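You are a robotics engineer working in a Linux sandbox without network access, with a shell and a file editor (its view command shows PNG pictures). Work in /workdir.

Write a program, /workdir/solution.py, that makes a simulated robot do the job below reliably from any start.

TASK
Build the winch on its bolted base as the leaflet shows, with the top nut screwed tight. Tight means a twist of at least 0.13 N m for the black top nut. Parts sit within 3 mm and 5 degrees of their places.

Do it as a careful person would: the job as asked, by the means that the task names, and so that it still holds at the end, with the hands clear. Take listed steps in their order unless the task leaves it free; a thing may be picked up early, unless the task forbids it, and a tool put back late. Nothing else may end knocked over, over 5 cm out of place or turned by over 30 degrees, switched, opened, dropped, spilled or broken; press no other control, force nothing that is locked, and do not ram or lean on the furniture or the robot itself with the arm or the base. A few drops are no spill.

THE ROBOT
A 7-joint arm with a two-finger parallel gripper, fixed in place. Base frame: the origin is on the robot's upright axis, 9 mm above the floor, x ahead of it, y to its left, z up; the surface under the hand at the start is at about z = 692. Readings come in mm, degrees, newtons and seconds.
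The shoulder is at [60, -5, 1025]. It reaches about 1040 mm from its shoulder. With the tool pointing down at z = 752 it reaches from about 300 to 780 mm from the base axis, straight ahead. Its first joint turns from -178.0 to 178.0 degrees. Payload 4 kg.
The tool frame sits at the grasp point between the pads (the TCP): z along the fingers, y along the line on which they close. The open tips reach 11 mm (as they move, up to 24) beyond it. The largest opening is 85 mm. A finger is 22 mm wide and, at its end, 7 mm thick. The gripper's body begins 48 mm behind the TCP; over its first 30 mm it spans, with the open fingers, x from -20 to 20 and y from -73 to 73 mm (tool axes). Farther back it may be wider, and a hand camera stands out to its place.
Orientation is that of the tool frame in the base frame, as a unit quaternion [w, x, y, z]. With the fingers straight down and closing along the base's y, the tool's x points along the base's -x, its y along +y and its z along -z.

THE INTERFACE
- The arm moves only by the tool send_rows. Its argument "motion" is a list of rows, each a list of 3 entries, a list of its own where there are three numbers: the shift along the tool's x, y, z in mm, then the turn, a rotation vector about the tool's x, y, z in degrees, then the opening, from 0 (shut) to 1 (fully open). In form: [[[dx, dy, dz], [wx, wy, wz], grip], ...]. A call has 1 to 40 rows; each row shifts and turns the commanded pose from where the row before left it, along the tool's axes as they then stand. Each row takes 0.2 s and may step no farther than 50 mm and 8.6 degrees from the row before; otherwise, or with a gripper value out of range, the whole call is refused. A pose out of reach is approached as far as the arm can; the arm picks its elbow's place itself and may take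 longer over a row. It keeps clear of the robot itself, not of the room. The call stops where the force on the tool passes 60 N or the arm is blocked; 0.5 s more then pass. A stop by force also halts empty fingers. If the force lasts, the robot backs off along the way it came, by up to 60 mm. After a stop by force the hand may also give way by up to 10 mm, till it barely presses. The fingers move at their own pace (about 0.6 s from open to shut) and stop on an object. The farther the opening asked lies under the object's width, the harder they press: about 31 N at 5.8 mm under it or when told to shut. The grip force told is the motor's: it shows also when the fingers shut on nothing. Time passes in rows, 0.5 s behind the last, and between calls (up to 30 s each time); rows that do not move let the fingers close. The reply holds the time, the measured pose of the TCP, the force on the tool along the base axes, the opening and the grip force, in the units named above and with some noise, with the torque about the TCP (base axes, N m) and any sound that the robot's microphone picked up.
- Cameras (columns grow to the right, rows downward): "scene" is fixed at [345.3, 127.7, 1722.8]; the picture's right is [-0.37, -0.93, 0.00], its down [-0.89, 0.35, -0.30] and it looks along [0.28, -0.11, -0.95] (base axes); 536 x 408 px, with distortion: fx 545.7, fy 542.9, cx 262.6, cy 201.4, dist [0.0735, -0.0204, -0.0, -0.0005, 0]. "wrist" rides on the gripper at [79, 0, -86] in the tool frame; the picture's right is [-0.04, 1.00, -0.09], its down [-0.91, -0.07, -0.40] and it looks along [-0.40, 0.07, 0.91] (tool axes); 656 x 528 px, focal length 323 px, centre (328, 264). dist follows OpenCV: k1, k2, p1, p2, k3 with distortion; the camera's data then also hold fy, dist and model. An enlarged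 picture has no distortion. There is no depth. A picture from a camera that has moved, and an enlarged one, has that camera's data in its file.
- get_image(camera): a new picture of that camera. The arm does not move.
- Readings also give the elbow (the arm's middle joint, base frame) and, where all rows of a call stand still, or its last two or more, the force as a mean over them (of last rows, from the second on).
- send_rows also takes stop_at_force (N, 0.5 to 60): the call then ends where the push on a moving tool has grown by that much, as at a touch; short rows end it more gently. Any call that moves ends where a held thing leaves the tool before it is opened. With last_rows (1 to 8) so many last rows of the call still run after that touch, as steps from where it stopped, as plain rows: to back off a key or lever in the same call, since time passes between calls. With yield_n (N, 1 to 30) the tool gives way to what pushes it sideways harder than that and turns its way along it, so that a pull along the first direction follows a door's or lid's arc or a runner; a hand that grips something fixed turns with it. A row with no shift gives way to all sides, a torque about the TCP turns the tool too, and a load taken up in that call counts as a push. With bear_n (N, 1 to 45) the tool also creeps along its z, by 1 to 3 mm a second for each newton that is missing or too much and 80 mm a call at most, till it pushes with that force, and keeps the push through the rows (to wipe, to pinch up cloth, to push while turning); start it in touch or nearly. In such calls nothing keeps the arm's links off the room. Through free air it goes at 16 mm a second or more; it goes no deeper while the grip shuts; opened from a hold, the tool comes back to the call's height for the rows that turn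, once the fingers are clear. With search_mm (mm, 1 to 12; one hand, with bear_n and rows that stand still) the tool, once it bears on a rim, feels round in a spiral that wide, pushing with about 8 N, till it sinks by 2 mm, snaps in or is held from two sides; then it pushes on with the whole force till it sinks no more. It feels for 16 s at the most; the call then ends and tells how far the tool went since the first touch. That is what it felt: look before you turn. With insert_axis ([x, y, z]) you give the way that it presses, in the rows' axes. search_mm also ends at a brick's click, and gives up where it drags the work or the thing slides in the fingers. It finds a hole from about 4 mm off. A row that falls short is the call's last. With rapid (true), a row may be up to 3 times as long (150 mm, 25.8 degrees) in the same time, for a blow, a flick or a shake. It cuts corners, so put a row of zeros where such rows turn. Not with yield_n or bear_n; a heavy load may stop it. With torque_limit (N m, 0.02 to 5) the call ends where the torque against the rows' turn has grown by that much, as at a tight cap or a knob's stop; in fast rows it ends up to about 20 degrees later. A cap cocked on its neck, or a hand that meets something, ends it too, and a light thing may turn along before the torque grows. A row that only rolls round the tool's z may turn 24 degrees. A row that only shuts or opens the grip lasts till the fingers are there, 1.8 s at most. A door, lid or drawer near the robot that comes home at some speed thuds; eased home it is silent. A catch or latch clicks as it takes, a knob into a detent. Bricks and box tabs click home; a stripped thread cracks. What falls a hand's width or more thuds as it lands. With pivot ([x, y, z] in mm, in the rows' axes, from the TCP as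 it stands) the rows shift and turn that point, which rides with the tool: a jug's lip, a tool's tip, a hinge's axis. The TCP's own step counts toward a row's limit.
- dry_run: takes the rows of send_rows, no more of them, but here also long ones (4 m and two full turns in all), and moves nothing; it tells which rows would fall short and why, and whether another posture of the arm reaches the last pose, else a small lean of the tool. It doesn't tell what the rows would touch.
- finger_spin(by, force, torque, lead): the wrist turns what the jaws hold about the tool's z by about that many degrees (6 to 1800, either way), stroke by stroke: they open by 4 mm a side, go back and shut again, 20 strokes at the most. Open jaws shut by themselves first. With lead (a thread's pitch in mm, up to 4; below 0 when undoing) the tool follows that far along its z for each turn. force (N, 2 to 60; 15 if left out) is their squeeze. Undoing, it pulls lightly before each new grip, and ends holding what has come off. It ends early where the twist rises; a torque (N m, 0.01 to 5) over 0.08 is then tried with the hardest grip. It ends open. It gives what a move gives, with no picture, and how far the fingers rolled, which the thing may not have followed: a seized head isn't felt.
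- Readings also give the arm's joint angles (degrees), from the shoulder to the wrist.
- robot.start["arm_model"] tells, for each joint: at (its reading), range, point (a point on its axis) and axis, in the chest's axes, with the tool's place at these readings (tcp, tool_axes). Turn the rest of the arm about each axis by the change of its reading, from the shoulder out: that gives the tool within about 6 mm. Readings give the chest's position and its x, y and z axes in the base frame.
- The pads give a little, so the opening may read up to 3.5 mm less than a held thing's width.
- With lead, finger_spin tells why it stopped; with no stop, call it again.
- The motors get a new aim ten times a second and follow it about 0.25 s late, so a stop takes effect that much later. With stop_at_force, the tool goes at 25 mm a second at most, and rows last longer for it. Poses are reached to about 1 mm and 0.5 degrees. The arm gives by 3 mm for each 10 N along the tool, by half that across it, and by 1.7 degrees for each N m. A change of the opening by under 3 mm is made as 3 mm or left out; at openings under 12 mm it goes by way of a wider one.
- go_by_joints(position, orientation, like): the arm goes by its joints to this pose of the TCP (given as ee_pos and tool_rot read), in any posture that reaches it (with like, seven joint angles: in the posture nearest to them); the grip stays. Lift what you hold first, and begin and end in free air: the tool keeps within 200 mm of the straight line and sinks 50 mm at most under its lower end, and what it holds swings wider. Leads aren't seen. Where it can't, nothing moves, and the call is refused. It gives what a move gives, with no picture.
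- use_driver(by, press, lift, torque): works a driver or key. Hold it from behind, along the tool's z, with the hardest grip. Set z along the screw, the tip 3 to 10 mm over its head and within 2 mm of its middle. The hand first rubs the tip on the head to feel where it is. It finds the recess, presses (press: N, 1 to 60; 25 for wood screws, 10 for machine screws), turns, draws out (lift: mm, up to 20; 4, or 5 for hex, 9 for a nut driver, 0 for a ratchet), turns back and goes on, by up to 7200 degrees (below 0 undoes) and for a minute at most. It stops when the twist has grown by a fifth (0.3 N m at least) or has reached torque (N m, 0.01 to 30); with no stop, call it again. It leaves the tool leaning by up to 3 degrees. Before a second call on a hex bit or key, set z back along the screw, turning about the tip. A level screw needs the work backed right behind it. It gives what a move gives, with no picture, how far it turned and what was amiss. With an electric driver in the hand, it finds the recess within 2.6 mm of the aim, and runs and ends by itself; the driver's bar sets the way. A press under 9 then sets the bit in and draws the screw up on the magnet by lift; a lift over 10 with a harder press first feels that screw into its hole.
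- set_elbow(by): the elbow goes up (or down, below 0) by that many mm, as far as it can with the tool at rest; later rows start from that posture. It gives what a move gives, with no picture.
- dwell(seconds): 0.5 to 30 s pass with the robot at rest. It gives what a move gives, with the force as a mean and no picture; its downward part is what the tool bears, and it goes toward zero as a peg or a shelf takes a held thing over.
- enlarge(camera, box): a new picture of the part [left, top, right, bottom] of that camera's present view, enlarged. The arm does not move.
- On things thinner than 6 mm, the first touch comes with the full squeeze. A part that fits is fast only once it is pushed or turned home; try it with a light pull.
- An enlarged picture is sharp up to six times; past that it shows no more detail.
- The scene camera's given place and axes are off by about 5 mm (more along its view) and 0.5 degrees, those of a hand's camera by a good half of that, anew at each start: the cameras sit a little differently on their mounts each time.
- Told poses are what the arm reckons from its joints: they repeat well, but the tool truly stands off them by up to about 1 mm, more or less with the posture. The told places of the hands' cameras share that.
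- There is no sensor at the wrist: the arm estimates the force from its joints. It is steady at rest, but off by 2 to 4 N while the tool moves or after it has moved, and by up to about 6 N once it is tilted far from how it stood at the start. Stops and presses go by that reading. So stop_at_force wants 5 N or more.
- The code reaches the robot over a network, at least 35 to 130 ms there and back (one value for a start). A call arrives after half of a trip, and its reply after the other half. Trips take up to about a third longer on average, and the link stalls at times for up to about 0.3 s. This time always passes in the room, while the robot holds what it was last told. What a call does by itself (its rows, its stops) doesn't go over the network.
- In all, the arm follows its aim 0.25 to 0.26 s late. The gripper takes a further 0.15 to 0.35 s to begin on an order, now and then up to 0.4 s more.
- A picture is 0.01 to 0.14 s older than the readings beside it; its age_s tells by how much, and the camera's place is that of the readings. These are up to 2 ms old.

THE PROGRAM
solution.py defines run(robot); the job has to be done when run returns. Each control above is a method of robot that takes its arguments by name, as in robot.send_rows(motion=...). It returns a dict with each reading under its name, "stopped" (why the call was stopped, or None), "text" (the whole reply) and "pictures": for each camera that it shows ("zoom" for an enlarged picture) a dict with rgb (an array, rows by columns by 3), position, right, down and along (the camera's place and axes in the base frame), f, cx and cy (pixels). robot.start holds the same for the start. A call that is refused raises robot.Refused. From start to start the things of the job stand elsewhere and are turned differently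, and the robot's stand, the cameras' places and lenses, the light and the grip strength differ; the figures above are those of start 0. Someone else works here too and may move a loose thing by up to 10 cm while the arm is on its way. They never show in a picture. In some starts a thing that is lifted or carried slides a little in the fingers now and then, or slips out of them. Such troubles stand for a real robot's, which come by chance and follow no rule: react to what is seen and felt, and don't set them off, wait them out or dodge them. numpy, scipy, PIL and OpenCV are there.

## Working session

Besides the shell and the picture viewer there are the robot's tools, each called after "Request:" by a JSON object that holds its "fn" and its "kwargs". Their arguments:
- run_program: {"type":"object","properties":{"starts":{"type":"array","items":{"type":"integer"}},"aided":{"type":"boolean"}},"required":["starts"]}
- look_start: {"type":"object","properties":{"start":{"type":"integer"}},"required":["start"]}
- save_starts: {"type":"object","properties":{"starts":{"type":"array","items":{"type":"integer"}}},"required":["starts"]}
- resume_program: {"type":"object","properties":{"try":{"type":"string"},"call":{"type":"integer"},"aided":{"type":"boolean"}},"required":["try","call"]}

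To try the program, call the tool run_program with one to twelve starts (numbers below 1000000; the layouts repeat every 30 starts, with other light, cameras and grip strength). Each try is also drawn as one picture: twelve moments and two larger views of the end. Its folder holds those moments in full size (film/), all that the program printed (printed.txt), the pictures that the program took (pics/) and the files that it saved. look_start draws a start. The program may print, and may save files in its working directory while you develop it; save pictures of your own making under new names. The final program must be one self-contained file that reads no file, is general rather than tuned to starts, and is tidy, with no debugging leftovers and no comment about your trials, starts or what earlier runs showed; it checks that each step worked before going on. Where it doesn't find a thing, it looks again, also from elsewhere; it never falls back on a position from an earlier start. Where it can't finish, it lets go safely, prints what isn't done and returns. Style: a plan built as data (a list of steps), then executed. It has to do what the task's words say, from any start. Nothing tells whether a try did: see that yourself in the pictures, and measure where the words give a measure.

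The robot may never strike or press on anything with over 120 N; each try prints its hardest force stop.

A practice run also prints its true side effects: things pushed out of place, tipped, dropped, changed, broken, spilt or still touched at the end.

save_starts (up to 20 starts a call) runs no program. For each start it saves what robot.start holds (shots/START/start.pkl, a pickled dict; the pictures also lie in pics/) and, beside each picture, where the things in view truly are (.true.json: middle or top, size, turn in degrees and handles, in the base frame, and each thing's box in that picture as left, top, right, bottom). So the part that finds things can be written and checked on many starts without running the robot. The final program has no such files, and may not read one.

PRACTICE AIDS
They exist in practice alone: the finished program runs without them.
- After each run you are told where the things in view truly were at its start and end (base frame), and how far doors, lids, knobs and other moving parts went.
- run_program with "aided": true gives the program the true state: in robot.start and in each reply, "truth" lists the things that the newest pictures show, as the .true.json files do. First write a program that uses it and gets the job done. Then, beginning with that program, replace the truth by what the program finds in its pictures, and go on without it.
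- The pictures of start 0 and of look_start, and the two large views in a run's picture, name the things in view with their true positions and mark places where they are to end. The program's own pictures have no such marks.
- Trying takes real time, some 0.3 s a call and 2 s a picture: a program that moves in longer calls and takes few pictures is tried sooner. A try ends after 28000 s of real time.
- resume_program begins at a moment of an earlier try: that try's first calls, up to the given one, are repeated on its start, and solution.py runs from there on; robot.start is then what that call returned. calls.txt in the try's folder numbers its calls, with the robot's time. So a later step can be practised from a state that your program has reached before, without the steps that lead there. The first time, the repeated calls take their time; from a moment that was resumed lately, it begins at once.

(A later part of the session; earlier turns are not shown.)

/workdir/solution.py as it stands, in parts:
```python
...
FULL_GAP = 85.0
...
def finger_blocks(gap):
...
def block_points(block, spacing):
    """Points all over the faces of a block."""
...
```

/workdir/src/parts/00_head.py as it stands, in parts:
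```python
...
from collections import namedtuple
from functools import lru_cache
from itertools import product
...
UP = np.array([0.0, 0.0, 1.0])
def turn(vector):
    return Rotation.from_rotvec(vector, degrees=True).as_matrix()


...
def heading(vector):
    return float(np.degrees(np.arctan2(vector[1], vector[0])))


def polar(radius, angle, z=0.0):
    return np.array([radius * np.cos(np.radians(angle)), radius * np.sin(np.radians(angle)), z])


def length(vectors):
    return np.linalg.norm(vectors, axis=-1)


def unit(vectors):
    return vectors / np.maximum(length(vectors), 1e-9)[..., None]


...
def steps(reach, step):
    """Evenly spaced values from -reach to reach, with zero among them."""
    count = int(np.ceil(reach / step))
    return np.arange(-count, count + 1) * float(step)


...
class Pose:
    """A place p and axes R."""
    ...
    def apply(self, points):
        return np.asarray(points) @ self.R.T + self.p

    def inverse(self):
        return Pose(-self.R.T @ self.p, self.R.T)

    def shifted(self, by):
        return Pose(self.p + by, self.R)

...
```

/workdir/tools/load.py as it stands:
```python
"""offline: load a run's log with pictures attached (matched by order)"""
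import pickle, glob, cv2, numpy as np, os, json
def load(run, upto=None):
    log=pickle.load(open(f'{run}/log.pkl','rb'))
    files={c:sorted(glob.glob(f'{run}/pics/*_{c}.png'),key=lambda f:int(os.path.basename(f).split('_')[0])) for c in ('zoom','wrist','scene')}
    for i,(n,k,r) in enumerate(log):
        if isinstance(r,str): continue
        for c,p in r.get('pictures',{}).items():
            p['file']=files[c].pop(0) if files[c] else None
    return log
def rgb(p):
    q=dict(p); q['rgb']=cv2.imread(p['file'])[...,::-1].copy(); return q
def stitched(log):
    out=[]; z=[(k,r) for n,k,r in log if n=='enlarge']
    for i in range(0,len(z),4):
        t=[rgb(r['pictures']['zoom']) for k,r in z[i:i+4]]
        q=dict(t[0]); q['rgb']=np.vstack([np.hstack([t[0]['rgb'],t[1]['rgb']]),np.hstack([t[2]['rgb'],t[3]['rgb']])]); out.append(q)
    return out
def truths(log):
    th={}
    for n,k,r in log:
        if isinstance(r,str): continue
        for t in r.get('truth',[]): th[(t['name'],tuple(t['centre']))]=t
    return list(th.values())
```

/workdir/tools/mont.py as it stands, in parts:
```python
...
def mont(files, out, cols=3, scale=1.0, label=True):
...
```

View /workdir/tmp/a.png

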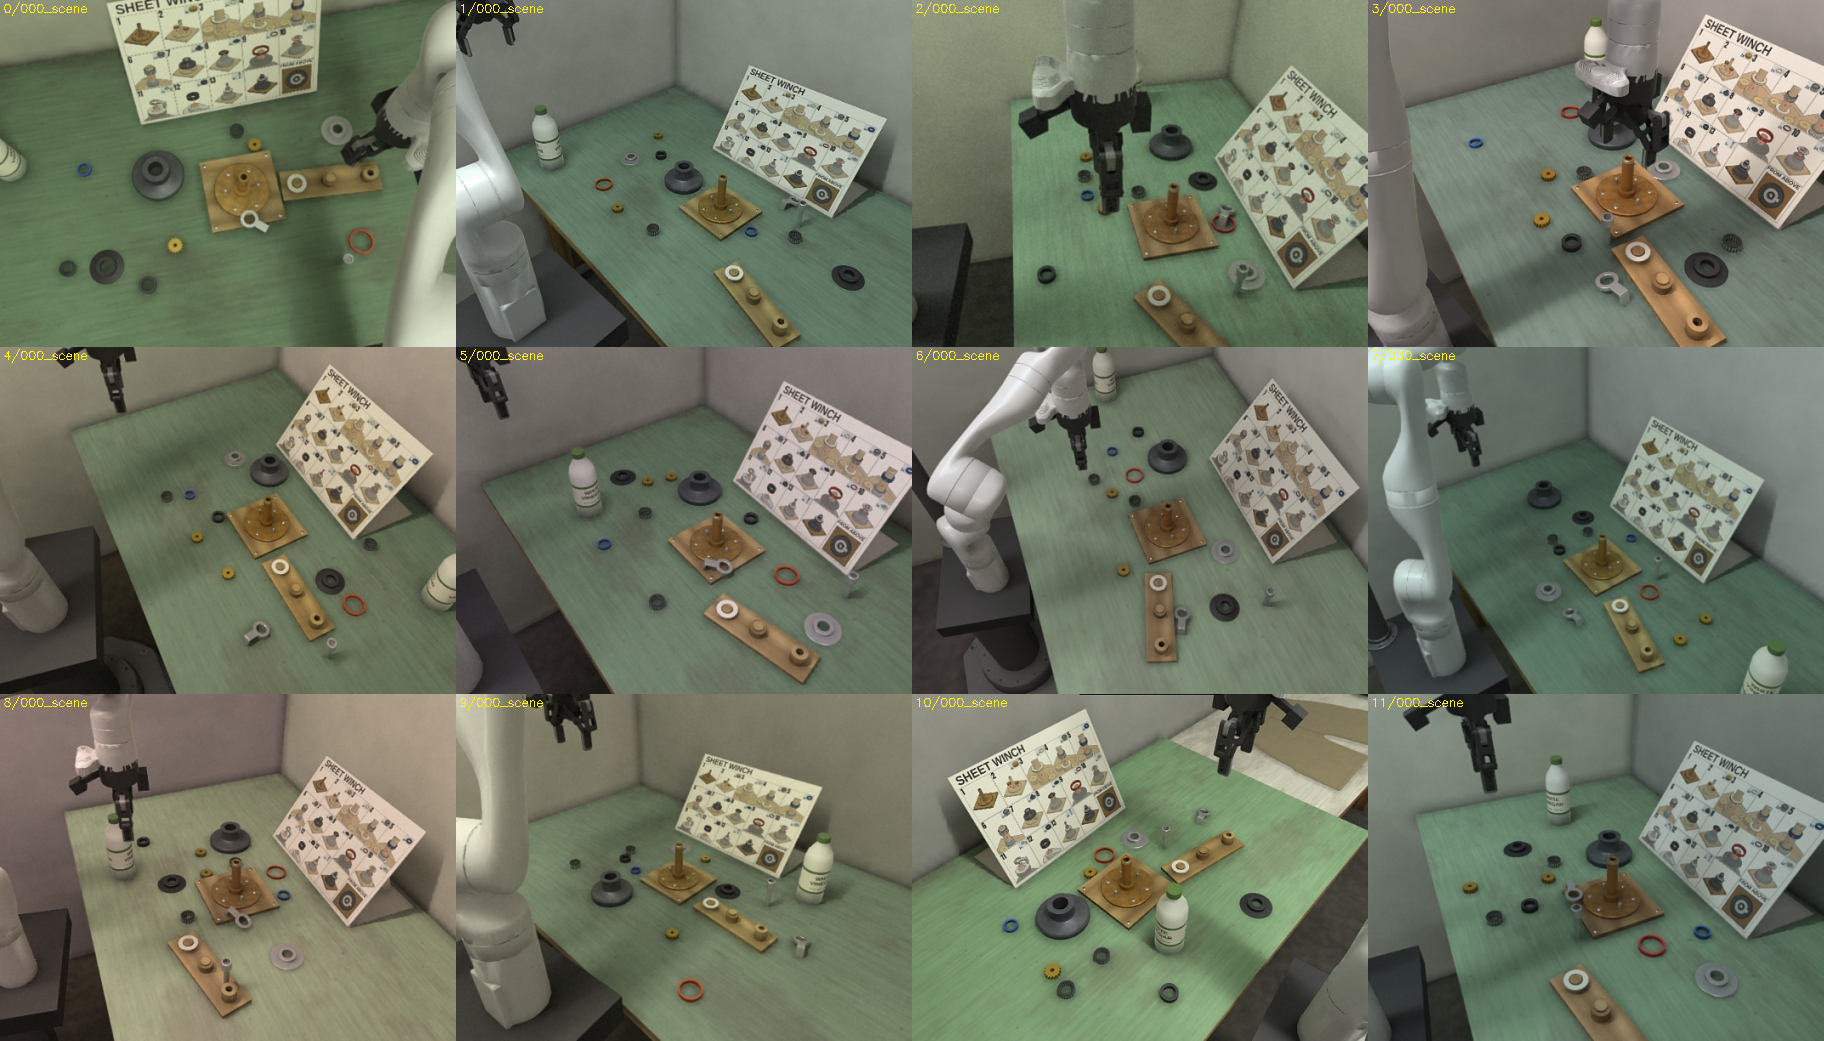

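```bash
cd /workdir
cat tools/showshots.py; python3 -c "
import pickle
for r in ('004','005','008'):
    s=pickle.load(open(f'runs/{r}_start0/shots.pkl','rb')); print(r,[(i,x[0] if isinstance(x,tuple) else x.get('name')) for i,x in enumerate(s)]); print(type(s[0]), [k for k in s[0]] if isinstance(s[0],dict) else [type(k) for k in s[0]])
"
```

```text
import sys,pickle,cv2
sys.path.insert(0,'/workdir/tools'); from mont import mont
S=pickle.load(open(sys.argv[1],'rb'))
idx=eval(sys.argv[4]) if len(sys.argv)>4 else range(len(S))
ims=[]
for i in idx:
    im=cv2.resize(S[i]['rgb'][:,:,::-1],None,fx=float(sys.argv[3]),fy=float(sys.argv[3]),interpolation=cv2.INTER_AREA); cv2.putText(im,f"{i} {S[i]['tag']}",(3,12),0,0.45,(0,255,255),1); ims.append(im)
mont(ims,'/workdir/tmp/a.png',int(sys.argv[2]))
print(len(S))
004 [(0, None), (1, None), (2, None), (3, None), (4, None), (5, None), (6, None), (7, None), (8, None), (9, None), (10, None), (11, None), (12, None), (13, None), (14, None), (15, None), (16, None), (17, None), (18, None), (19, None), (20, None), (21, None), (22, None), (23, None), (24, None), (25, None), (26, None), (27, None), (28, None), (29, None), (30, None), (31, None), (32, None), (33, None), (34, None), (35, None), (36, None), (37, None), (38, None), (39, None), (40, None), (41, None), (42, None), (43, None), (44, None), (45, None), (46, None), (47, None), (48, None), (49, None), (50, None), (51, None), (52, None), (53, None), (54, None), (55, None), (56, None), (57, None), (58, None), (59, None), (60, None), (61, None), (62, None), (63, None), (64, None), (65, None), (66, None), (67, None), (68, None), (69, None), (70, None), (71, None), (72, None), (73, None), (74, None), (75, None), (76, None)]
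<class 'dict'> ['position', 'right', 'down', 'along', 'f', 'cx', 'cy', 'age_s', 'rgb', 'tag', 'p', 'R', 'gap', 'q']
005 [(0, None), (1, None), (2, None), (3, None), (4, None), (5, None), (6, None), (7, None), (8, None), (9, None), (10, None), (11, None), (12, None), (13, None), (14, None), (15, None), (16, None), (17, None), (18, None), (19, None), (20, None), (21, None), (22, None), (23, None), (24, None), (25, None), (26, None), (27, None), (28, None), (29, None), (30, None), (31, None), (32, None), (33, None), (34, None), (35, None), (36, None), (37, None), (38, None), (39, None), (40, None), (41, None), (42, None), (43, None), (44, None), (45, None), (46, None), (47, None), (48, None), (49, None), (50, None), (51, None), (52, None), (53, None), (54, None), (55, None), (56, None), (57, None), (58, None), (59, None)]
<class 'dict'> ['position', 'right', 'down', 'along', 'f', 'cx', 'cy', 'age_s', 'rgb', 'tag', 'p', 'R', 'gap', 'q', 'truth']
008 [(0, None), (1, None), (2, None), (3, None), (4, None), (5, None), (6, None), (7, None), (8, None), (9, None), (10, None), (11, None), (12, None), (13, None), (14, None), (15, None), (16, None), (17, None), (18, None), (19, None), (20, None), (21, None)]
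<class 'dict'> ['position', 'right', 'down', 'along', 'f', 'cx', 'cy', 'age_s', 'rgb', 'tag', 'p', 'R', 'gap', 'q', 'truth']
```

```bash
cd /workdir && python3 -c "
import pickle,itertools
for r in ('004','005','007','008','009','010'):
    s=pickle.load(open(f'runs/{r}_start0/shots.pkl','rb')); print(r,' | '.join('%d %s'%(next(g)[0],k) for k,g in itertools.groupby(enumerate(s),lambda x:str(x[1]['tag']).split()[0][:9])))
"
```

```text
004 0 start | 1 base | 2 top | 3 disc | 4 base | 5 top | 6 disc | 7 base | 8 top | 9 disc | 10 base | 11 top | 12 disc | 13 base | 14 top | 15 disc | 16 base | 17 top | 18 disc | 19 base | 20 top | 21 disc | 22 base | 23 top | 24 disc | 25 base | 26 top | 27 disc | 28 base | 29 top | 30 disc | 31 base | 32 top | 33 disc | 34 base | 35 top | 36 disc | 37 base | 38 top | 39 disc | 40 base | 41 top | 42 disc | 43 base | 44 top | 45 disc | 46 base | 47 top | 48 disc | 49 brass | 53 white | 55 roller | 59 blue | 61 winch | 63 black | 65 red | 67 silver | 69 feeder | 71 winch | 73 black | 75 wooden
005 0 start | 1 top | 2 disc | 3 top | 4 disc | 5 top | 11 disc | 12 top | 13 disc | 14 top | 15 disc | 16 top | 22 disc | 23 top | 24 disc | 25 top | 26 disc | 27 top | 33 disc | 34 brass | 38 white | 40 roller | 44 blue | 46 winch | 48 black | 50 red | 52 silver | 54 feeder | 56 winch | 58 black
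007 0 start | 1 feeder | 4 gear | 10 gears | 11 washer | 15 bearing | 19 spacer | 23 bearing
008 0 start | 1 drum | 5 ljaw | 9 red | 13 ujaw | 17 f | 18 feeder
009 0 start | 1 nut | 4 on | 5 spin
010 0 start | 1 spin | 3 spindle | 4 hover | 5 end
```

```bash
cd /workdir && python3 - <<'EOF'
import pickle,sys,cv2
sys.path.insert(0,'tools'); from mont import mont
L=lambda r:pickle.load(open(f'runs/{r}_start0/shots.pkl','rb'))
a,b,c,d=L('004'),L('005'),L('008'),L('010')
ims=[x['rgb'][...,::-1].copy() for x in (a[75],a[76],b[54],b[55],c[18],c[21],b[34],b[40],b[56],b[58],b[1],d[5])]
mont(ims,'tmp/a.png',4,0.7)
EOF
```

```text
(no output)
```

View /workdir/tmp/a.png

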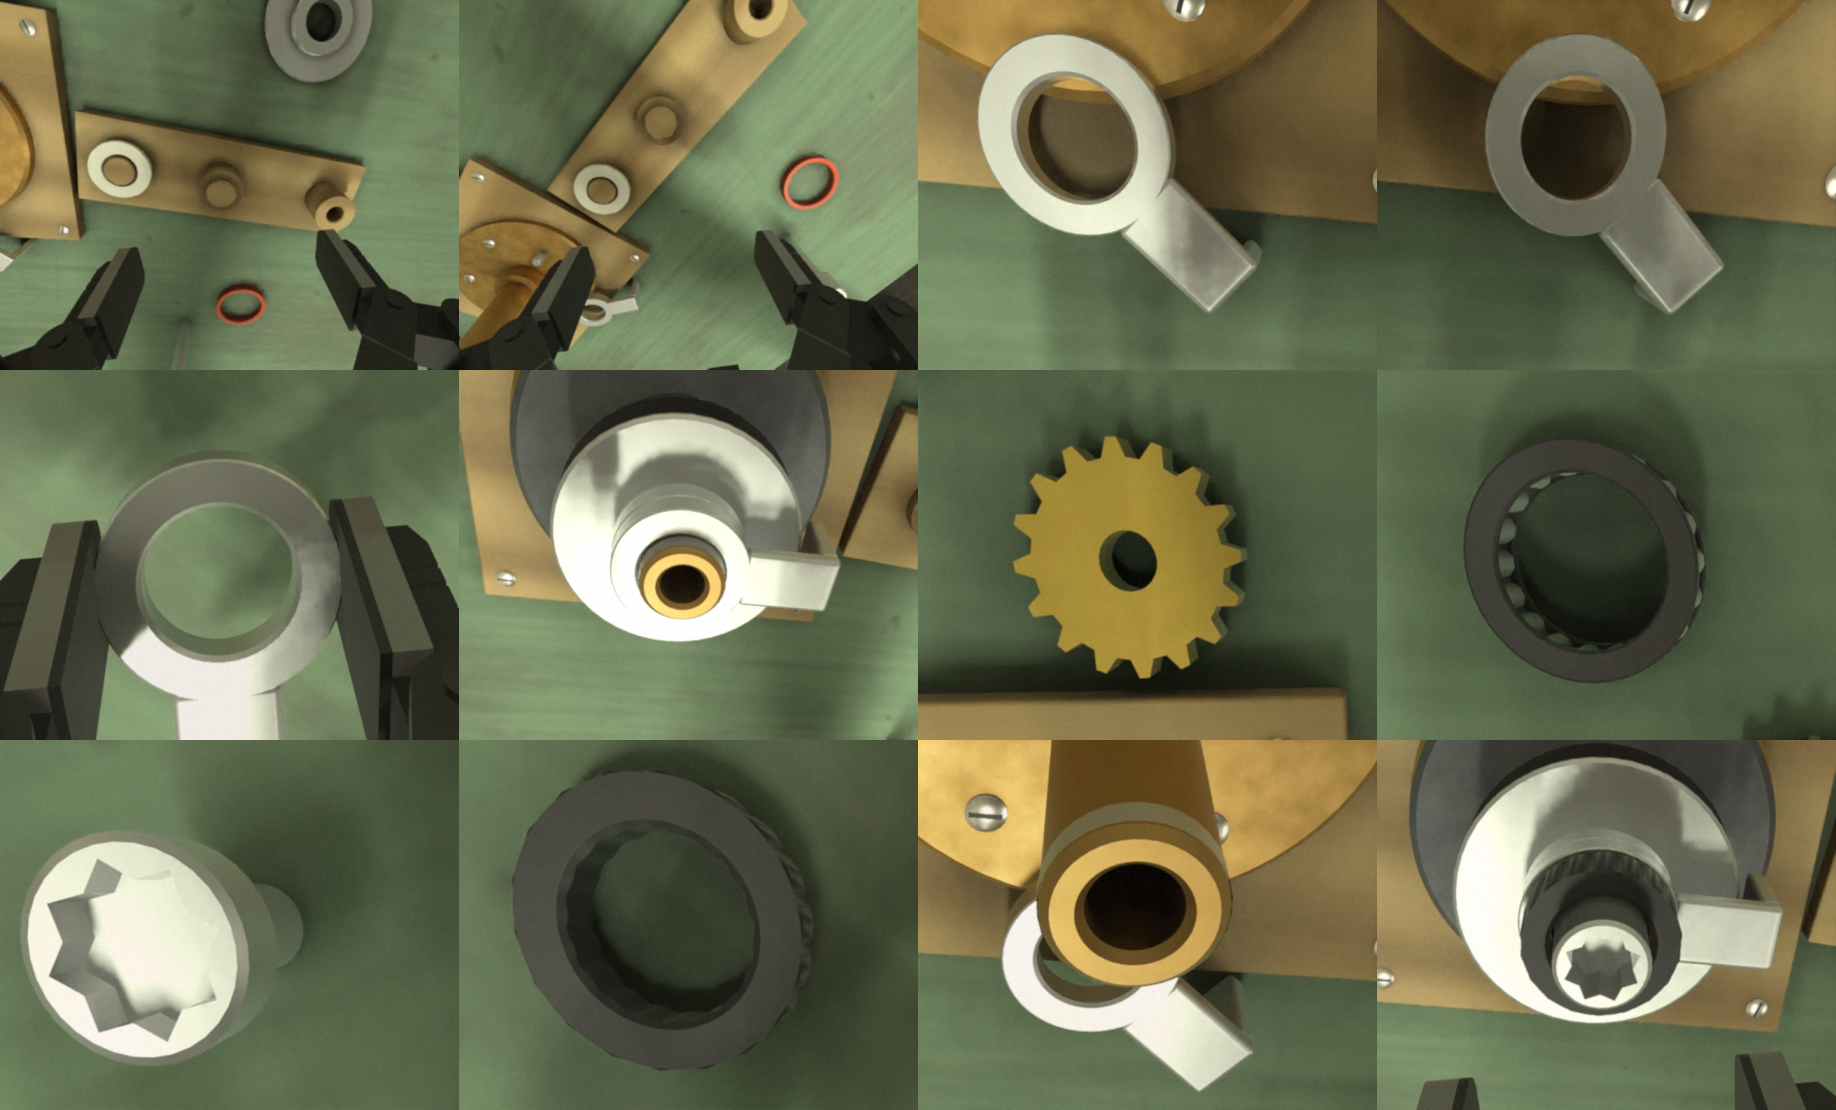

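```bash
cd /workdir
cat > src/parts/20_shapes.py <<'EOF'


# ---------------------------------------------------------------- the things' shapes

class Section:
    """A flat figure within closed outlines; tells the signed distance of points from it."""
    CELL, BORDER = 0.25, 20.0

    def __init__(self, outlines):
        corners = np.concatenate(outlines)
        self.origin = corners.min(0) - self.BORDER
        self.size = ((corners.max(0) + self.BORDER - self.origin) / self.CELL).astype(int)
        inside = np.zeros(self.size[::-1], np.uint8)
        cv2.fillPoly(inside, [np.rint((line - self.origin) / self.CELL).astype(np.int32) for line in outlines], 1)
        outer, inner = (cv2.distanceTransform(side, cv2.DIST_L2, 5) for side in (1 - inside, inside))
        self.field = (outer - inner) * self.CELL

    def distance(self, points):
        cells = np.rint((points - self.origin) / self.CELL).astype(int)
        within = np.clip(cells, 0, self.size - 1)
        return self.field[within[..., 1], within[..., 0]] + length(cells - within) * self.CELL


def circle(radius, count=48, start=0.0, end=360.0):
    angles = np.radians(np.linspace(start, end, count, endpoint=end - start < 360))
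    return np.stack([np.cos(angles), np.sin(angles)], 1) * np.reshape(radius, (-1, 1))


def rectangle(x0, x1, half_width):
    return np.array([[x0, -half_width], [x1, -half_width], [x1, half_width], [x0, half_width]], float)


def raised(points, z):
    return np.column_stack([points, np.broadcast_to(z, len(points))])


class Turned:
    """A profile of (radius, height) corners, turned about an upright axis."""

    def __init__(self, *profile, at=(0.0, 0.0)):
        self.profile = np.array(profile, float)
        self.at = np.array([at[0], at[1], 0.0])
        self.section = Section([self.profile])

    def distance(self, points):
        points = points - self.at
        return self.section.distance(np.stack([length(points[..., :2]), points[..., 2]], -1))

    def edges(self, eye):
        """Points and directions of the rims, and of the flanks' outlines as the eye sees them."""
        for radius, z in self.profile[self.profile[:, 0] > 0]:
            ring = circle(1.0, int(np.clip(radius * 4, 16, 72)))
            yield raised(ring * radius, z) + self.at, raised(ring[:, ::-1] * [-1, 1], 0.0)
        eye = eye - self.at
        for a, b in zip(self.profile, self.profile[1:]):
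            if b[1] - a[1] > 10:
                grazing = (a[0] + (eye[2] - a[1]) * (b[0] - a[0]) / (b[1] - a[1])) / max(length(eye[:2]), 1e-6)
                line = np.linspace(a, b, int(length(b - a) / 3) + 2)[1:-1]
                for side in (-1, 1) if abs(grazing) < 0.9 else ():
                    axes = np.array([polar(1.0, heading(eye) + side * np.degrees(np.arccos(grazing))), UP])
                    yield line @ axes + self.at, np.tile(unit(b - a) @ axes, (len(line), 1))


class Prism:
    """A flat figure, with or without holes, between two heights."""

    def __init__(self, bottom, top, *outlines):
        self.bottom, self.top, self.outlines = bottom, top, outlines
        self.section = Section(outlines)

    def distance(self, points):
        across = self.section.distance(points[..., :2])
        along = np.maximum(self.bottom - points[..., 2], points[..., 2] - self.top)
        return np.hypot(across.clip(0), along.clip(0)) + np.minimum(np.maximum(across, along), 0)

    def edges(self, _eye):
        """Points and directions of the upper and lower rims."""
        for outline in self.outlines:
            sides = np.roll(outline, -1, 0) - outline
            counts = np.clip(length(sides) / 1.5, 1, 30).astype(int)
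            shares = np.concatenate([(np.arange(count) + 0.5) / count for count in counts])
            starts, sides = np.repeat(outline, counts, 0), np.repeat(sides, counts, 0)
            for z in (self.bottom, self.top):
                yield raised(starts + sides * shares[:, None], z), raised(unit(sides), 0.0)


def tube(bore, radius, height):
    return Turned((bore, 0), (radius, 0), (radius, height), (bore, height))


def cog(teeth, root, tip):
    corners = [(root, -0.29), (tip, -0.13), (tip, 0.13), (root, 0.29)]
    return np.array([polar(r, (tooth + share) * 360 / teeth)[:2] for tooth in range(teeth) for r, share in corners])


# A kind of thing at its usual size; the whole set is scaled by what the base measures.
# face: radius and height of a circle on its top; colour: how that looks;
# grip: the width where it is held, and the least and greatest height of the pads' lower end.
Kind = namedtuple("Kind", "name pieces face colour grip", defaults=(None, None, None))

PLATE_TOP, DISC_TOP, POST_TOP, PIN_TOP, PIN_OFFSET = 11.0, 19.0, 116.0, 31.1, 37.2
DISC = Kind("disc", [Turned((0, PLATE_TOP), (62.7, PLATE_TOP), (62.7, 17), (60.8, DISC_TOP), (0, DISC_TOP))])
POST = Kind("post", [Turned((6.14, 33), (11.8, 33), (11.9, 114.3), (10.36, POST_TOP), (7.33, POST_TOP), (6.14, 114.45))])
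PINS = [Turned((0, 17), (3.8, 17), (3.8, 30.1), (2.8, PIN_TOP), (0, PIN_TOP), at=(side * PIN_OFFSET, 0))
        for side in (-1, 1)]
CASTING = Kind("casting", [*DISC.pieces, *POST.pieces, *PINS, Turned((0, 17), (18.6, 17), (18.6, 32.2), (0, 32.2))])
BASE = Kind("base", [*CASTING.pieces, Prism(0, PLATE_TOP, rectangle(-83, 83, 83)),
                     *(Turned((0, 17), (4.4, 19.2), (0, 21), at=polar(47.3, a)) for a in (60, 120, 240, 300))])
HOLDER = Kind("parts holder", [
    Prism(0, 11, rectangle(-113, 113, 34.5)),
    Turned((0, 9), (16, 9), (16, 18.5), (11, 18.5), (11, 23), (0, 23), at=(-78.6, 0)),
    Turned((0, 9), (16, 9), (16, 31), (11, 31), (11, 37), (0, 37), at=(-3, 0)),
    Turned((6.5, 9), (16, 9), (16, 39), (6.5, 39), at=(86, 0))])

GEAR = Kind("brass gear", [Prism(0, 11.4, cog(16, 14.05, 16.7), circle(4.2, 24))], (10, 11.4), "yellow", (33.3, 2, 5))
WASHER = Kind("white thrust washer", [tube(12.3, 21.6, 3.6)], (17, 3.6), "bright", (43.2, -3.5, -1))
BEARING = Kind("roller bearing", [tube(12.4, 16.6, 15.3)], (14.5, 15.3), "dark", (33.2, 2, 7))
SPACER = Kind("blue spacer", [tube(12.2, 16.1, 9.2)], (14.2, 9.2), "blue", (32.2, 1.5, 3.5))
DRUM = Kind("winch drum", [Turned((56, 0), (59.8, 0), (59.8, 13.2), (56.9, 17), (28.5, 35), (29, 56.2), (17.1, 56.2),
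                                  (17.1, 16), (56, 12))], (23, 56.2), "dark", (57.5, 40, 46))
LOWER_JAW = Kind("black lower jaw", [Turned((12, 0), (37.2, 0), (37.2, 2), (21.6, 4), (21.6, 12.8), (20.6, 13.8),
                                            (12, 13.8))], (16.5, 13.8), "dark", (43.2, 6.5, 8))
RED_RING = Kind("red stripper ring", [tube(22.3, 26.5, 8.2)], (24.4, 8.2), "red", (53, 2, 4))
UPPER_JAW = Kind("silver upper jaw", [Turned((12, 0), (37.3, 0), (37.3, 2.5), (36.2, 4.3), (19.7, 4.3), (19.4, 11.2),
                                             (12, 11.3))], (16, 11.3), "bright", (39, 5.8, 7))
FEEDER = Kind("feeder arm", [
    Prism(0, 7, np.vstack([circle(19.5, 56, 26, 334), [[45.5, -8.5], [45.5, 8.5]]]), circle(12.3)),
    Prism(-19, 1, rectangle(39.5, 45.5, 8.5))], (16, 7), "bright", (39, 1.2, 3))
NUT = Kind("black top nut", [tube(12.9, 18.3, 12.2)], (15.6, 12.2), "dark", (36.6, 3, 6))
SPINDLE = Kind("winch spindle", [Turned((0, 0), (5.8, 0), (5.8, 58.5), (10.8, 58.5), (10.8, 76.2), (9.8, 77.2),
                                        (0, 77.2))], (8.5, 77.2), "bright", (21.6, 66.5, 70))


class Thing:
    """A thing of some kind at its pose, and at the scale of this winch."""

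    def __init__(self, kind, pose, scale):
        self.kind, self.pose, self.scale = kind, pose, np.array(scale, float)

    def at(self, pose):
        return Thing(self.kind, pose, self.scale)

    def place(self, points):
        return self.pose.apply(np.asarray(points) * self.scale)

    def own(self, points):
        return self.pose.inverse().apply(points) / self.scale

    def distance(self, points):
        points = self.own(points)
        return np.min([piece.distance(points) for piece in self.kind.pieces], 0) * self.scale.min()

    def edges(self, eye):
        """The edges' points and directions in the thing's own frame."""
        lines = [line for piece in self.kind.pieces for line in piece.edges(self.own(eye))]
        return [np.concatenate(half) for half in zip(*lines)]

    @property
    def outline(self):
        return self.place(self.edges(self.place([1000, 0, 0]))[0])

    @property
    def top(self):
        return self.place([0, 0, self.kind.face[1]])
EOF
cat > src/parts/30_vision.py <<'EOF'


# ---------------------------------------------------------------- pictures

# Tints, as the logarithms of red and of blue over green, less those of the table.
TINTS = {"table": (0.0, 0.0), "stain": (0.1, -0.02), "grey": (0.12, 0.17), "wood": (0.38, -0.2),
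         "yellow": (0.3, -0.55), "red": (0.9, -0.05), "blue": (-0.2, 0.55)}


def tint_of(rgb):
    logs = np.log(cv2.GaussianBlur(rgb.astype(np.float32), (0, 0), 1.2) + 8)
    return logs[..., ::2] - logs[..., 1:2], logs.mean(-1)


def edge_field(rgb):
    """The squared strength of the edges, as a vector at twice the angle of their normal."""
    image = cv2.GaussianBlur(np.sqrt(rgb.astype(np.float32)), (0, 0), 0.8)
    gx, gy = (cv2.Scharr(image, -1, *order, scale=1 / 32) for order in ((1, 0), (0, 1)))
    return np.dstack([(gx * gx - gy * gy).sum(-1), (2 * gx * gy).sum(-1)])


def sample(image, pixels, how=cv2.INTER_LINEAR):
    return cv2.remap(image, np.asarray(pixels, np.float32), None, how)


def doubled(normals):
    return np.stack([normals[:, 0] ** 2 - normals[:, 1] ** 2, 2 * normals[:, 0] * normals[:, 1]], 1)


class View:
    """A picture with its camera. The mount is the camera's true pose in the frame of its told one."""

    def __init__(self, picture, mount, tool=None, gap=FULL_GAP):
        self.rgb, self.mount, self.tool, self.gap = picture["rgb"], mount, tool, gap
        axes = np.transpose([picture["right"], picture["down"], picture["along"]])
        self.told = Pose(picture["position"], Rotation.from_matrix(axes).as_matrix())
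        self.focal, self.centre = picture["f"], np.array([picture["cx"], picture["cy"]]) - 0.5
        self.size = np.array(self.rgb.shape[1::-1])
        self.fingers = np.zeros(self.rgb.shape[:2], np.uint8)
        for block in finger_blocks(min(gap, FULL_GAP)) if tool else ():
            corners = self.told.inverse().apply(tool.apply(block_points(block, 10.0)))
            corners = (corners[corners[:, 2] > 15, None] + raised(circle(3.0, 8), 0.0)).reshape(-1, 3)
            if len(corners):
                cv2.fillConvexPoly(self.fingers, cv2.convexHull(self.to_pixels(corners).astype(np.int32)), 1)
        self.rough_fields = {}

    @property
    def camera(self):
        return self.told @ self.mount

    def to_pixels(self, points):
        return points[..., :2] / np.maximum(points[..., 2:], 1.0) * self.focal + self.centre

    def project(self, points, mount=None):
        return self.to_pixels((self.told @ (mount or self.mount)).inverse().apply(points))

    def hit(self, pixel, z):
        """Where the pixel's ray meets the level z."""
        ray = self.camera.R @ [*(pixel - self.centre) / self.focal, 1.0]
        return self.camera.p + ray * (z - self.camera.p[2]) / ray[2]

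    def pixel_size(self, point):
        return max(self.camera.inverse().apply(point)[2], 20.0) / self.focal

    def look_up(self, image, points):
        column, row = np.moveaxis(np.clip(np.rint(self.project(points)), 0, self.size - 1).astype(int), -1, 0)
        return image[row, column]

    def shows(self, points, solids=()):
        """Which points are in the picture, and hidden neither by the fingers nor by these solids."""
        pixels = self.project(points)
        between_pads = np.abs(self.tool.inverse().apply(points)[..., 1]) < self.gap / 2 - 1.5
        shown = ((pixels > 3) & (pixels < self.size - 4)).all(-1)
        shown &= between_pads | (self.look_up(self.fingers, points) == 0)
        for solid in solids:
            rest = points[shown]
            rays = rest + unit(self.camera.p - rest) * np.geomspace(0.4, 160, 26)[:, None, None]
            shown[shown] = solid.distance(rays).min(0) > -0.4
        return shown

    def edges_of(self, thing, others=()):
        """The visible edge points of a thing, in its own frame, and their normals in the picture."""
        points, directions = thing.edges(self.camera.p)
        shown = self.shows(thing.place(points), [thing, *others])
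        points, directions = points[shown], directions[shown]
        runs = unit(self.project(thing.place(points + 0.1 * directions)) - self.project(thing.place(points)))
        return points, runs[:, ::-1] * [1, -1]

    @cached_property
    def field(self):
        """The edge field in units of the picture's grain."""
        field = edge_field(self.rgb)
        return field / max(np.median(length(field[::4, ::4])), 0.001)

    def rough_field(self, level):
        """The field of the picture shrunk so many times, in which all clear edges count alike."""
        if level not in self.rough_fields:
            field = edge_field(cv2.resize(self.rgb, None, fx=1 / level, fy=1 / level, interpolation=cv2.INTER_AREA))
            strength = length(field)
            floor = max(12 * np.median(strength), 0.02)
            self.rough_fields[level] = cv2.GaussianBlur(field / (strength + floor)[..., None], (0, 0), 1.0)
        return self.rough_fields[level]

    def nearest_edges(self, pixels, normals, reach):
        """For each pixel, the way along its normal to the best edge in reach, and that edge's strength."""
        ways = steps(reach + 1, 0.5)
        field = sample(self.field, pixels[:, None] + normals[:, None] * ways[:, None], cv2.INTER_CUBIC)
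        strength = np.sqrt(np.einsum("pwc,pc->pw", field, doubled(normals)).clip(0))
        before, here, after = strength[:, :-2], strength[:, 1:-1], strength[:, 2:]
        merit = np.sqrt(here) * ((here > before) & (here >= after) & (here > 2.5)) * np.exp(-(ways[1:-1] / reach) ** 2)
        best = np.arange(len(pixels)), merit.argmax(1)
        between = 0.25 * (before - after)[best] / np.minimum((before - 2 * here + after)[best], -1e-6)
        return ways[1:-1][best[1]] + between.clip(-0.5, 0.5), here[best] * (merit[best] > 0)

    def name_colours(self, table_tint=None):
        """Sorts the pixels by colour. Returns the table's tint; if none is given, the picture's middle tells it."""
        tint, shade = tint_of(self.rgb)
        if table_tint is None:
            width, height = self.size // 4
            table_tint = np.median(tint[height:5 * height // 2, width:3 * width].reshape(-1, 2), 0)
        nearest = np.argmin([np.square(tint - np.float32(table_tint + t)).sum(-1) for t in TINTS.values()], 0)
        self.colours = {name: nearest == index for index, name in enumerate(TINTS)}
        table = self.colours["table"] | self.colours["stain"]
        shade -= np.median(shade[table & (self.fingers == 0)]) if table.mean() > 0.05 else np.median(shade)
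        self.colours.update(table=table & (np.abs(shade) < 0.75), dark=self.colours["grey"] & (shade < 0),
                            bright=self.colours["grey"] & (shade > -0.25) | table & (shade > 0.45),
                            wood=self.colours["wood"] | self.colours["yellow"])
        return table_tint

    def widest_wood(self):
        """The middle and the radius, in pixels, of the widest patch of wood or brass that lies on the table."""
        wood = ndimage.binary_fill_holes(ndimage.binary_closing(self.colours["wood"], iterations=2))
        width = ndimage.distance_transform_edt(np.pad(wood, 1))[1:-1, 1:-1]
        on_table = cv2.blur(self.colours["table"].astype(np.float32), tuple(self.size // 2)) > 0.3
        row, column = np.unravel_index((width * on_table).argmax(), wood.shape)
        return np.array([column, row], float), width[row, column] * on_table[row, column]


# ---------------------------------------------------------------- fitting shapes to pictures

def match(thing, shifts, views, step, others=()):
    """How well the thing's edges agree with the pictures at each of its shifts, which lie a step apart."""
    total, count = np.zeros(len(shifts)), np.zeros(len(shifts))
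    middle = shifts.mean(0)
    thing, shifts = thing.at(thing.pose.shifted(middle)), shifts - middle
    for view in views:
        points, normals = view.edges_of(thing, others)
        if len(points) < 20:
            continue
        chosen = np.linspace(0, len(points) - 1, min(len(points), 64 + len(points) // 10)).astype(int)
        level = max(1, round(step / 3.5 / view.pixel_size(thing.pose.p)))
        lens = np.array([[view.focal, 0, 0], [0, view.focal, 0], [*(view.centre + 0.5 - level / 2), level]])
        spots = np.float32(view.camera.inverse().apply(thing.place(points[chosen])) @ lens)
        moves = np.float32(shifts @ view.camera.R @ lens)
        weights = np.float32(doubled(normals[chosen])).ravel() / len(chosen)
        for first in range(0, len(shifts), 2000):
            moved = spots + moves[first:first + 2000, None]
            field = sample(view.rough_field(level), moved[..., :2] / moved[..., 2:])
            total[first:first + 2000] += field.reshape(len(moved), -1) @ weights * len(points)
        count += len(points)
    return total / np.maximum(count, 1)


def best_match(variants, shifts, views, step, others=()):
    """Of these variants of a thing, the one that agrees best with the pictures, at its best shift."""
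    scores = np.array([match(variant, shifts, views, step, others) for variant in variants])
    variant, shift = np.unravel_index(scores.argmax(), scores.shape)
    return variants[variant].at(variants[variant].pose.shifted(shifts[shift]))


def slack(shift=(5, 5, 5), lean=0.0, yaw=0.0, scale=0.0, mount=0.0):
    """How far each figure of a fit is expected to change; those at zero are kept."""
    return np.array([*shift, lean, lean, yaw, scale, scale, *[4.0 * mount] * 3, *[0.5 * mount] * 3], float)


def fit(thing, views, freedom, others=(), reaches=(2.5, 1.2, 0.6)):
    """The thing moved onto the edges of the pictures. Corrects the views' mount too, if that is free."""
    free, mount = freedom > 0, views[0].mount
    hub = thing.top if thing.kind.face else thing.pose.p

    def changed(values):
        change = np.zeros(len(freedom))
        change[free] = values * freedom[free]
        spin = thing.pose.R @ turn(change[3:6]) @ thing.pose.R.T
        pose = Pose(hub + change[:3], spin) @ thing.pose.shifted(-hub)
        return Thing(thing.kind, pose, thing.scale + change[[6, 6, 7]]), mount @ Pose(change[8:11], turn(change[11:]))

    def misses(values, marks):
        moved, new_mount = changed(values)
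        return np.concatenate([values] + [
            ((view.project(moved.place(points), new_mount) - pixels) * pulls).sum(1) for view, points, pixels, pulls in marks])

    values = np.zeros(free.sum())
    for reach in reaches:
        (moved, new_mount), marks = changed(values), []
        for view in views:
            points, normals = view.edges_of(moved, others)
            if len(points) >= 10:
                pixels, size = view.project(moved.place(points), new_mount), view.pixel_size(moved.place(points.mean(0)))
                span = max(reach / size, 2.0)
                ways, strengths = view.nearest_edges(pixels, normals, span)
                weights = np.sqrt(np.minimum(strengths / 10, 1)) * 4 / span
                marks.append((view, points, pixels + normals * ways[:, None], normals * weights[:, None]))
        values = least_squares(misses, values, args=(marks,), loss="cauchy", max_nfev=12, xtol=1e-4, ftol=1e-4).x
    moved, new_mount = changed(values)
    mount.p, mount.R = new_mount.p, new_mount.R
    return moved


def support(thing, views, others=()):
    """The share of the thing's visible edges that the pictures show; None if too little of it is in view."""
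    hits = []
    for view in views:
        points, normals = view.edges_of(thing, others)
        if len(points) >= 25:
            near = max(0.45 / view.pixel_size(thing.place(points.mean(0))), 0.8)
            ways, strengths = view.nearest_edges(view.project(thing.place(points)), normals, max(1.5 * near, 2.0))
            hits.append((np.abs(ways) < near) & (strengths > 3.5))
    return float(np.concatenate(hits).mean()) if hits else None


def colour_share(thing, views, others=()):
    """The share of the thing's top face that has the colour of its kind."""
    points = thing.place(raised(circle(thing.kind.face[0], 24), thing.kind.face[1] + 0.5))
    hits = np.concatenate([view.look_up(view.colours[thing.kind.colour], points[view.shows(points, others)])
                           for view in views])
    return float(hits.mean()) if len(hits) else 0.0
EOF
sed -i 's/^from functools import lru_cache/from functools import cached_property, lru_cache/' src/parts/00_head.py
cat > tools/build.sh <<'EOF'
#!/bin/bash
# build.sh [extra.py ...] : src/main.py = parts; solution.py = main + extras + recorder.  build.sh final : solution.py = main
cd /workdir; cat src/parts/*.py > src/main.py
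if [ "$1" = final ]; then cp src/main.py solution.py; else cat src/main.py "$@" src/dev.py > solution.py; fi
python3 -m py_compile solution.py
EOF
chmod +x tools/build.sh; cat src/parts/*.py > src/main.py
cat > tools/draw.py <<'EOF'
import cv2, numpy as np
def overlay(view, things, centre=None, half=60, out=400, others=None):
    """crop around centre (half mm) with edge points drawn"""
    im=view.rgb[...,::-1]
    if centre is None: k=out/im.shape[1]; o=np.zeros(2); size=(out,int(im.shape[0]*k))
    else:
        c=view.project(np.array(centre,float)); h=half/view.pixel_size(np.array(centre,float)); k=out/(2*h); o=c-h; size=(out,out)
    im=cv2.warpAffine(np.ascontiguousarray(im),np.array([[k,0,-k*o[0]],[0,k,-k*o[1]]]),size,flags=cv2.INTER_CUBIC if k>1 else cv2.INTER_AREA)
    for t in things:
        P,n=view.edges_of(t,[x for x in (others if others is not None else things) if x is not t])
        for u in (view.project(t.place(P))-o)*k:
            if np.abs(u).max()<5000: cv2.circle(im,(int(u[0]*16),int(u[1]*16)),10,(255,0,255),-1,cv2.LINE_AA,4)
    return im
EOF
cat > tmp/t1.py <<'EOF'
import sys,time; sys.path[:0]=['tools','src']
from load import *; from draw import *; from mont import mont
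t0=time.time()
from main import *
print('import',time.time()-t0)
def views_of(s,mount):
    l=load(f'runs/012_start{s}'); ps=stitched(l); tools=[]
    for i,(n,k,r) in enumerate(l[:-1]):
        if n=='send_rows' and l[i+1][0]=='enlarge':
            w,x,y,z=r['tool_rot']; tools.append(Pose(r['ee_pos'],Rotation.from_quat([x,y,z,w]).as_matrix()))
    return l,[View(p,mount,t) for p,t in zip(ps,tools)]
if __name__=='__main__':
    ims=[]
    pal={'table':(0,120,0),'wood':(0,120,200),'yellow':(0,255,255),'red':(0,0,255),'blue':(255,0,0),'dark':(70,70,70),'bright':(255,255,255)}
    def paint(v):
        im=np.zeros_like(v.rgb)
        for k,c in pal.items(): im[v.colours[k]]=c
        im[v.colours['dark']&v.colours['bright']]=160
        im[v.fingers>0]//=2
        c,r=v.widest_wood(); cv2.circle(im,tuple(c.astype(int)),int(r),(255,0,255),3)
        return cv2.resize(im,(470,378),interpolation=cv2.INTER_AREA)
    for s in (0,2,3,7,8,9,10,11):
        l,vs=views_of(s,Pose([0,0,0])); v=vs[3]; print(s,v.name_colours()); ims.append(paint(v))
    for s in (0,2,3,6,7,8,9,10):
        v=View(pickle.load(open(f'shots/{s}/start.pkl','rb'))['pictures']['scene'],Pose([0,0,0])); v.name_colours(); ims.append(paint(v))
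    mont(ims,'tmp/a.png',4)
EOF
python3 tmp/t1.py
```

```text
import 0.31954026222229004
0 [-0.09774876 -0.31017756]
2 [-0.28983998 -0.20916986]
3 [-0.07301283 -0.10901356]
7 [-0.16888571 -0.19100189]
8 [ 0.06908727 -0.24437189]
9 [-0.07038784 -0.23012161]
10 [-0.23614359 -0.26131988]
11 [-0.11747885 -0.23849535]
```

View /workdir/tmp/a.png

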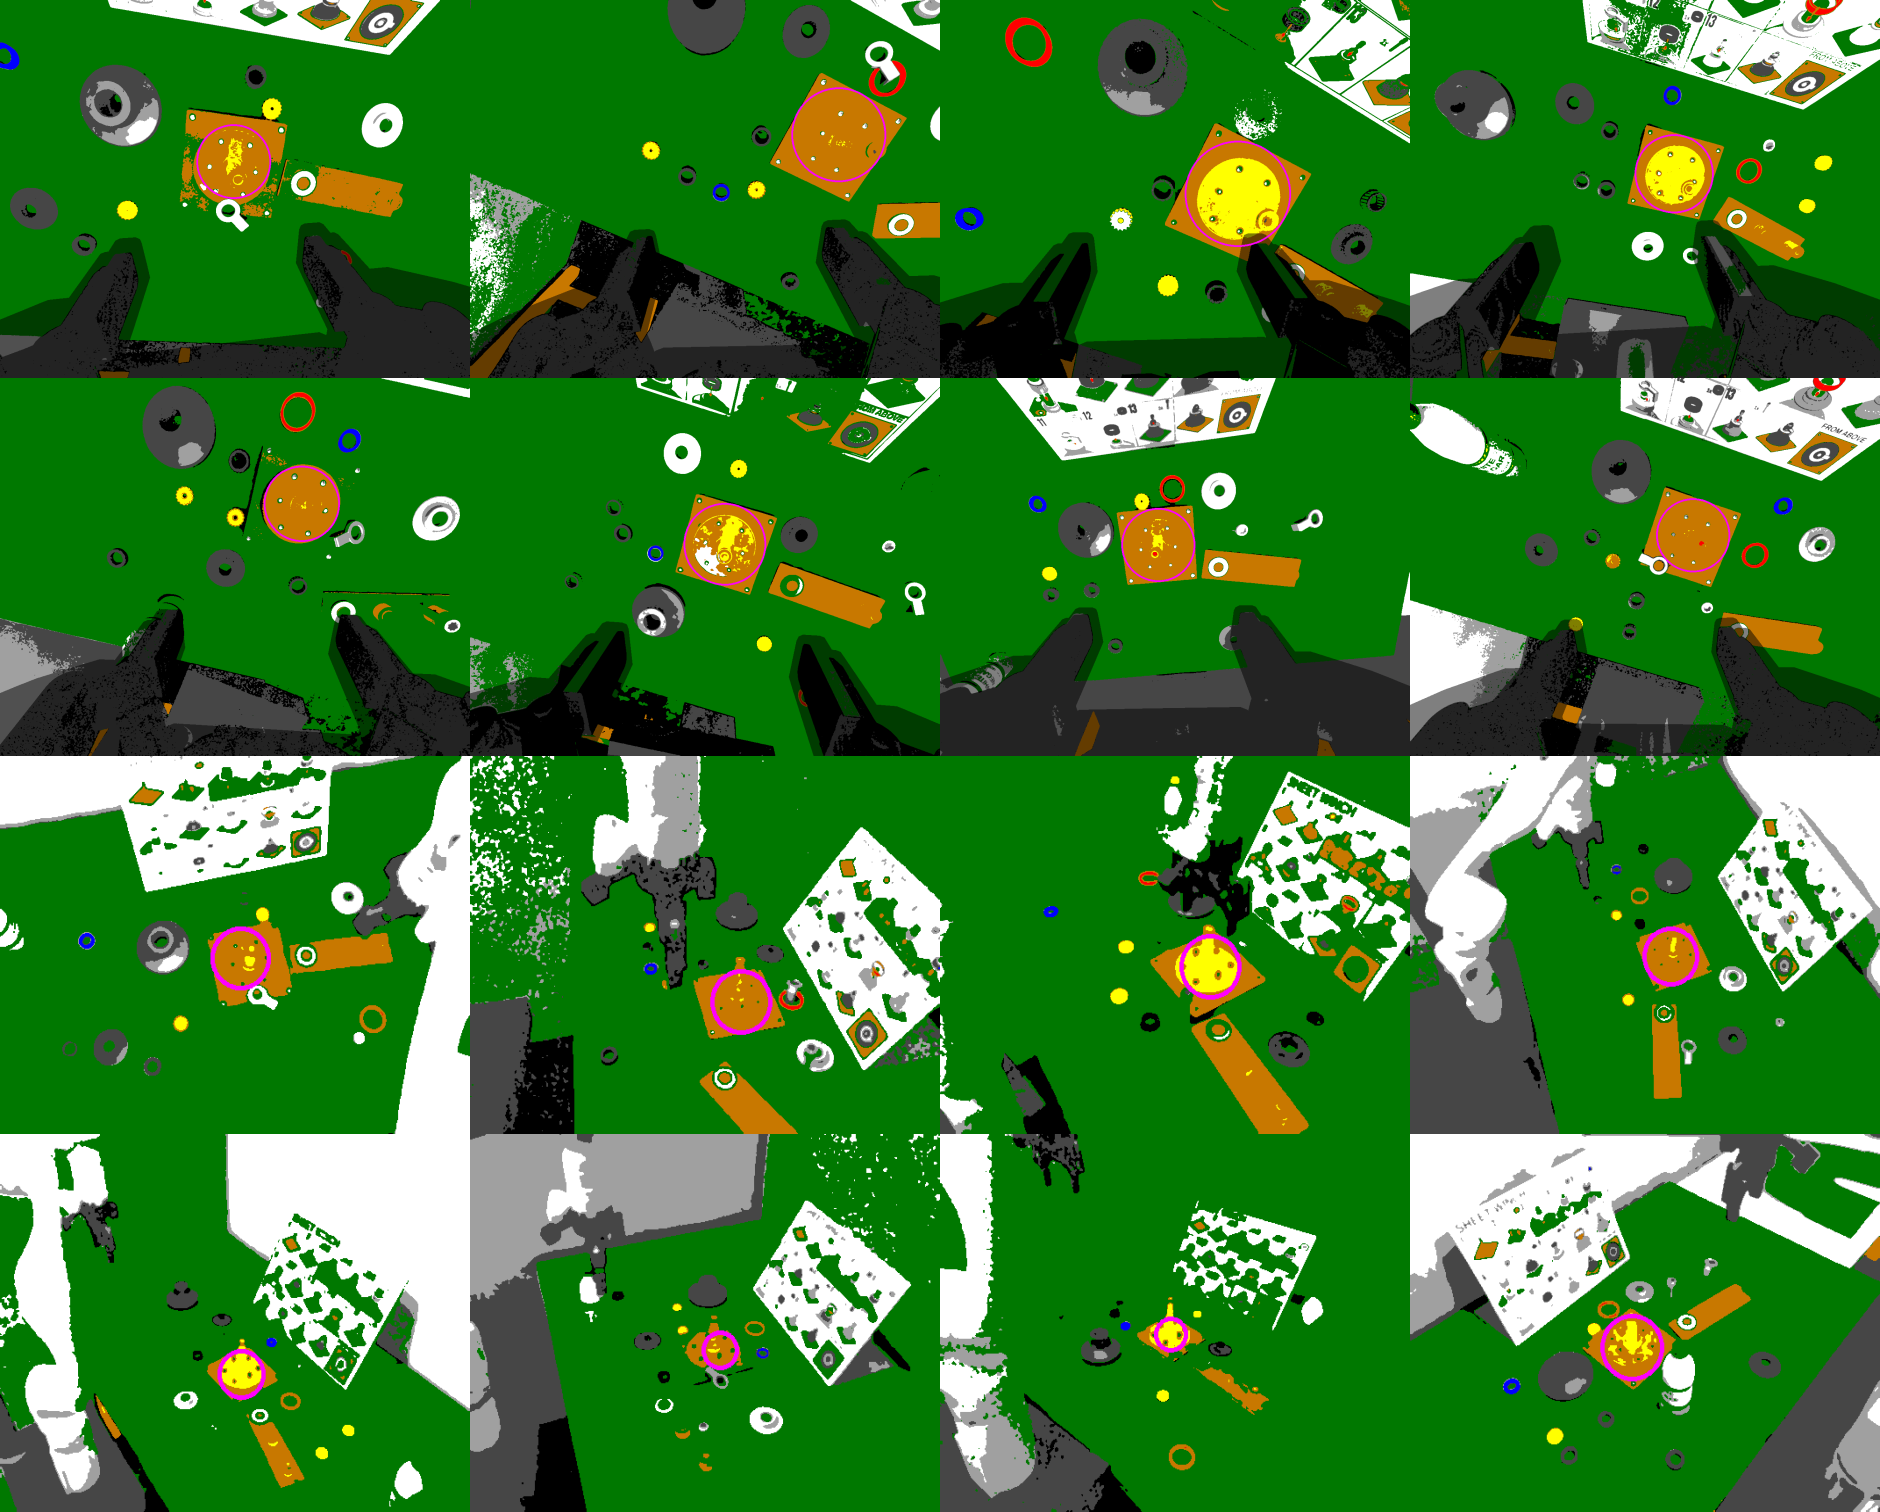

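```bash
cd /workdir && cat > tmp/t2.py <<'EOF'
import sys; sys.path[:0]=['tmp']
from t1 import *
ims=[]
for s,k in ((0,3),(3,3),(8,4),(9,2),(2,3),(11,3)):
    l,vs=views_of(s,Pose([0,0,0])); v=vs[k]; T=v.name_colours(); t,sh=tint_of(v.rgb); d=t-T
    im=np.clip(128+np.dstack([d[...,1],-(d[...,0]+d[...,1])/2,d[...,0]])*600,0,255).astype(np.uint8)
    H=np.histogram2d(d[...,1][v.fingers==0],d[...,0][v.fingers==0],bins=(189,118),range=((-.8,.46),(-.2,.587)))[0][::-1]
    H=cv2.applyColorMap(cv2.resize((np.log1p(H)*25).clip(0,255).astype(np.uint8),(236,378),interpolation=0),cv2.COLORMAP_INFERNO)
    for a in np.arange(-.8,.6,.1):
        for b in np.arange(-.2,.6,.1): cv2.circle(H,(int((b+.2)*300),int((.46-a)*300)),1,(255,255,0) if abs(a)>.01 and abs(b)>.01 else (0,255,0),-1)
    ims.append(np.hstack([cv2.resize(im,(470,378),interpolation=cv2.INTER_AREA),H]))
mont(ims,'tmp/a.png',2)
EOF
python3 tmp/t2.py
```

```text
import 0.209244966506958
```

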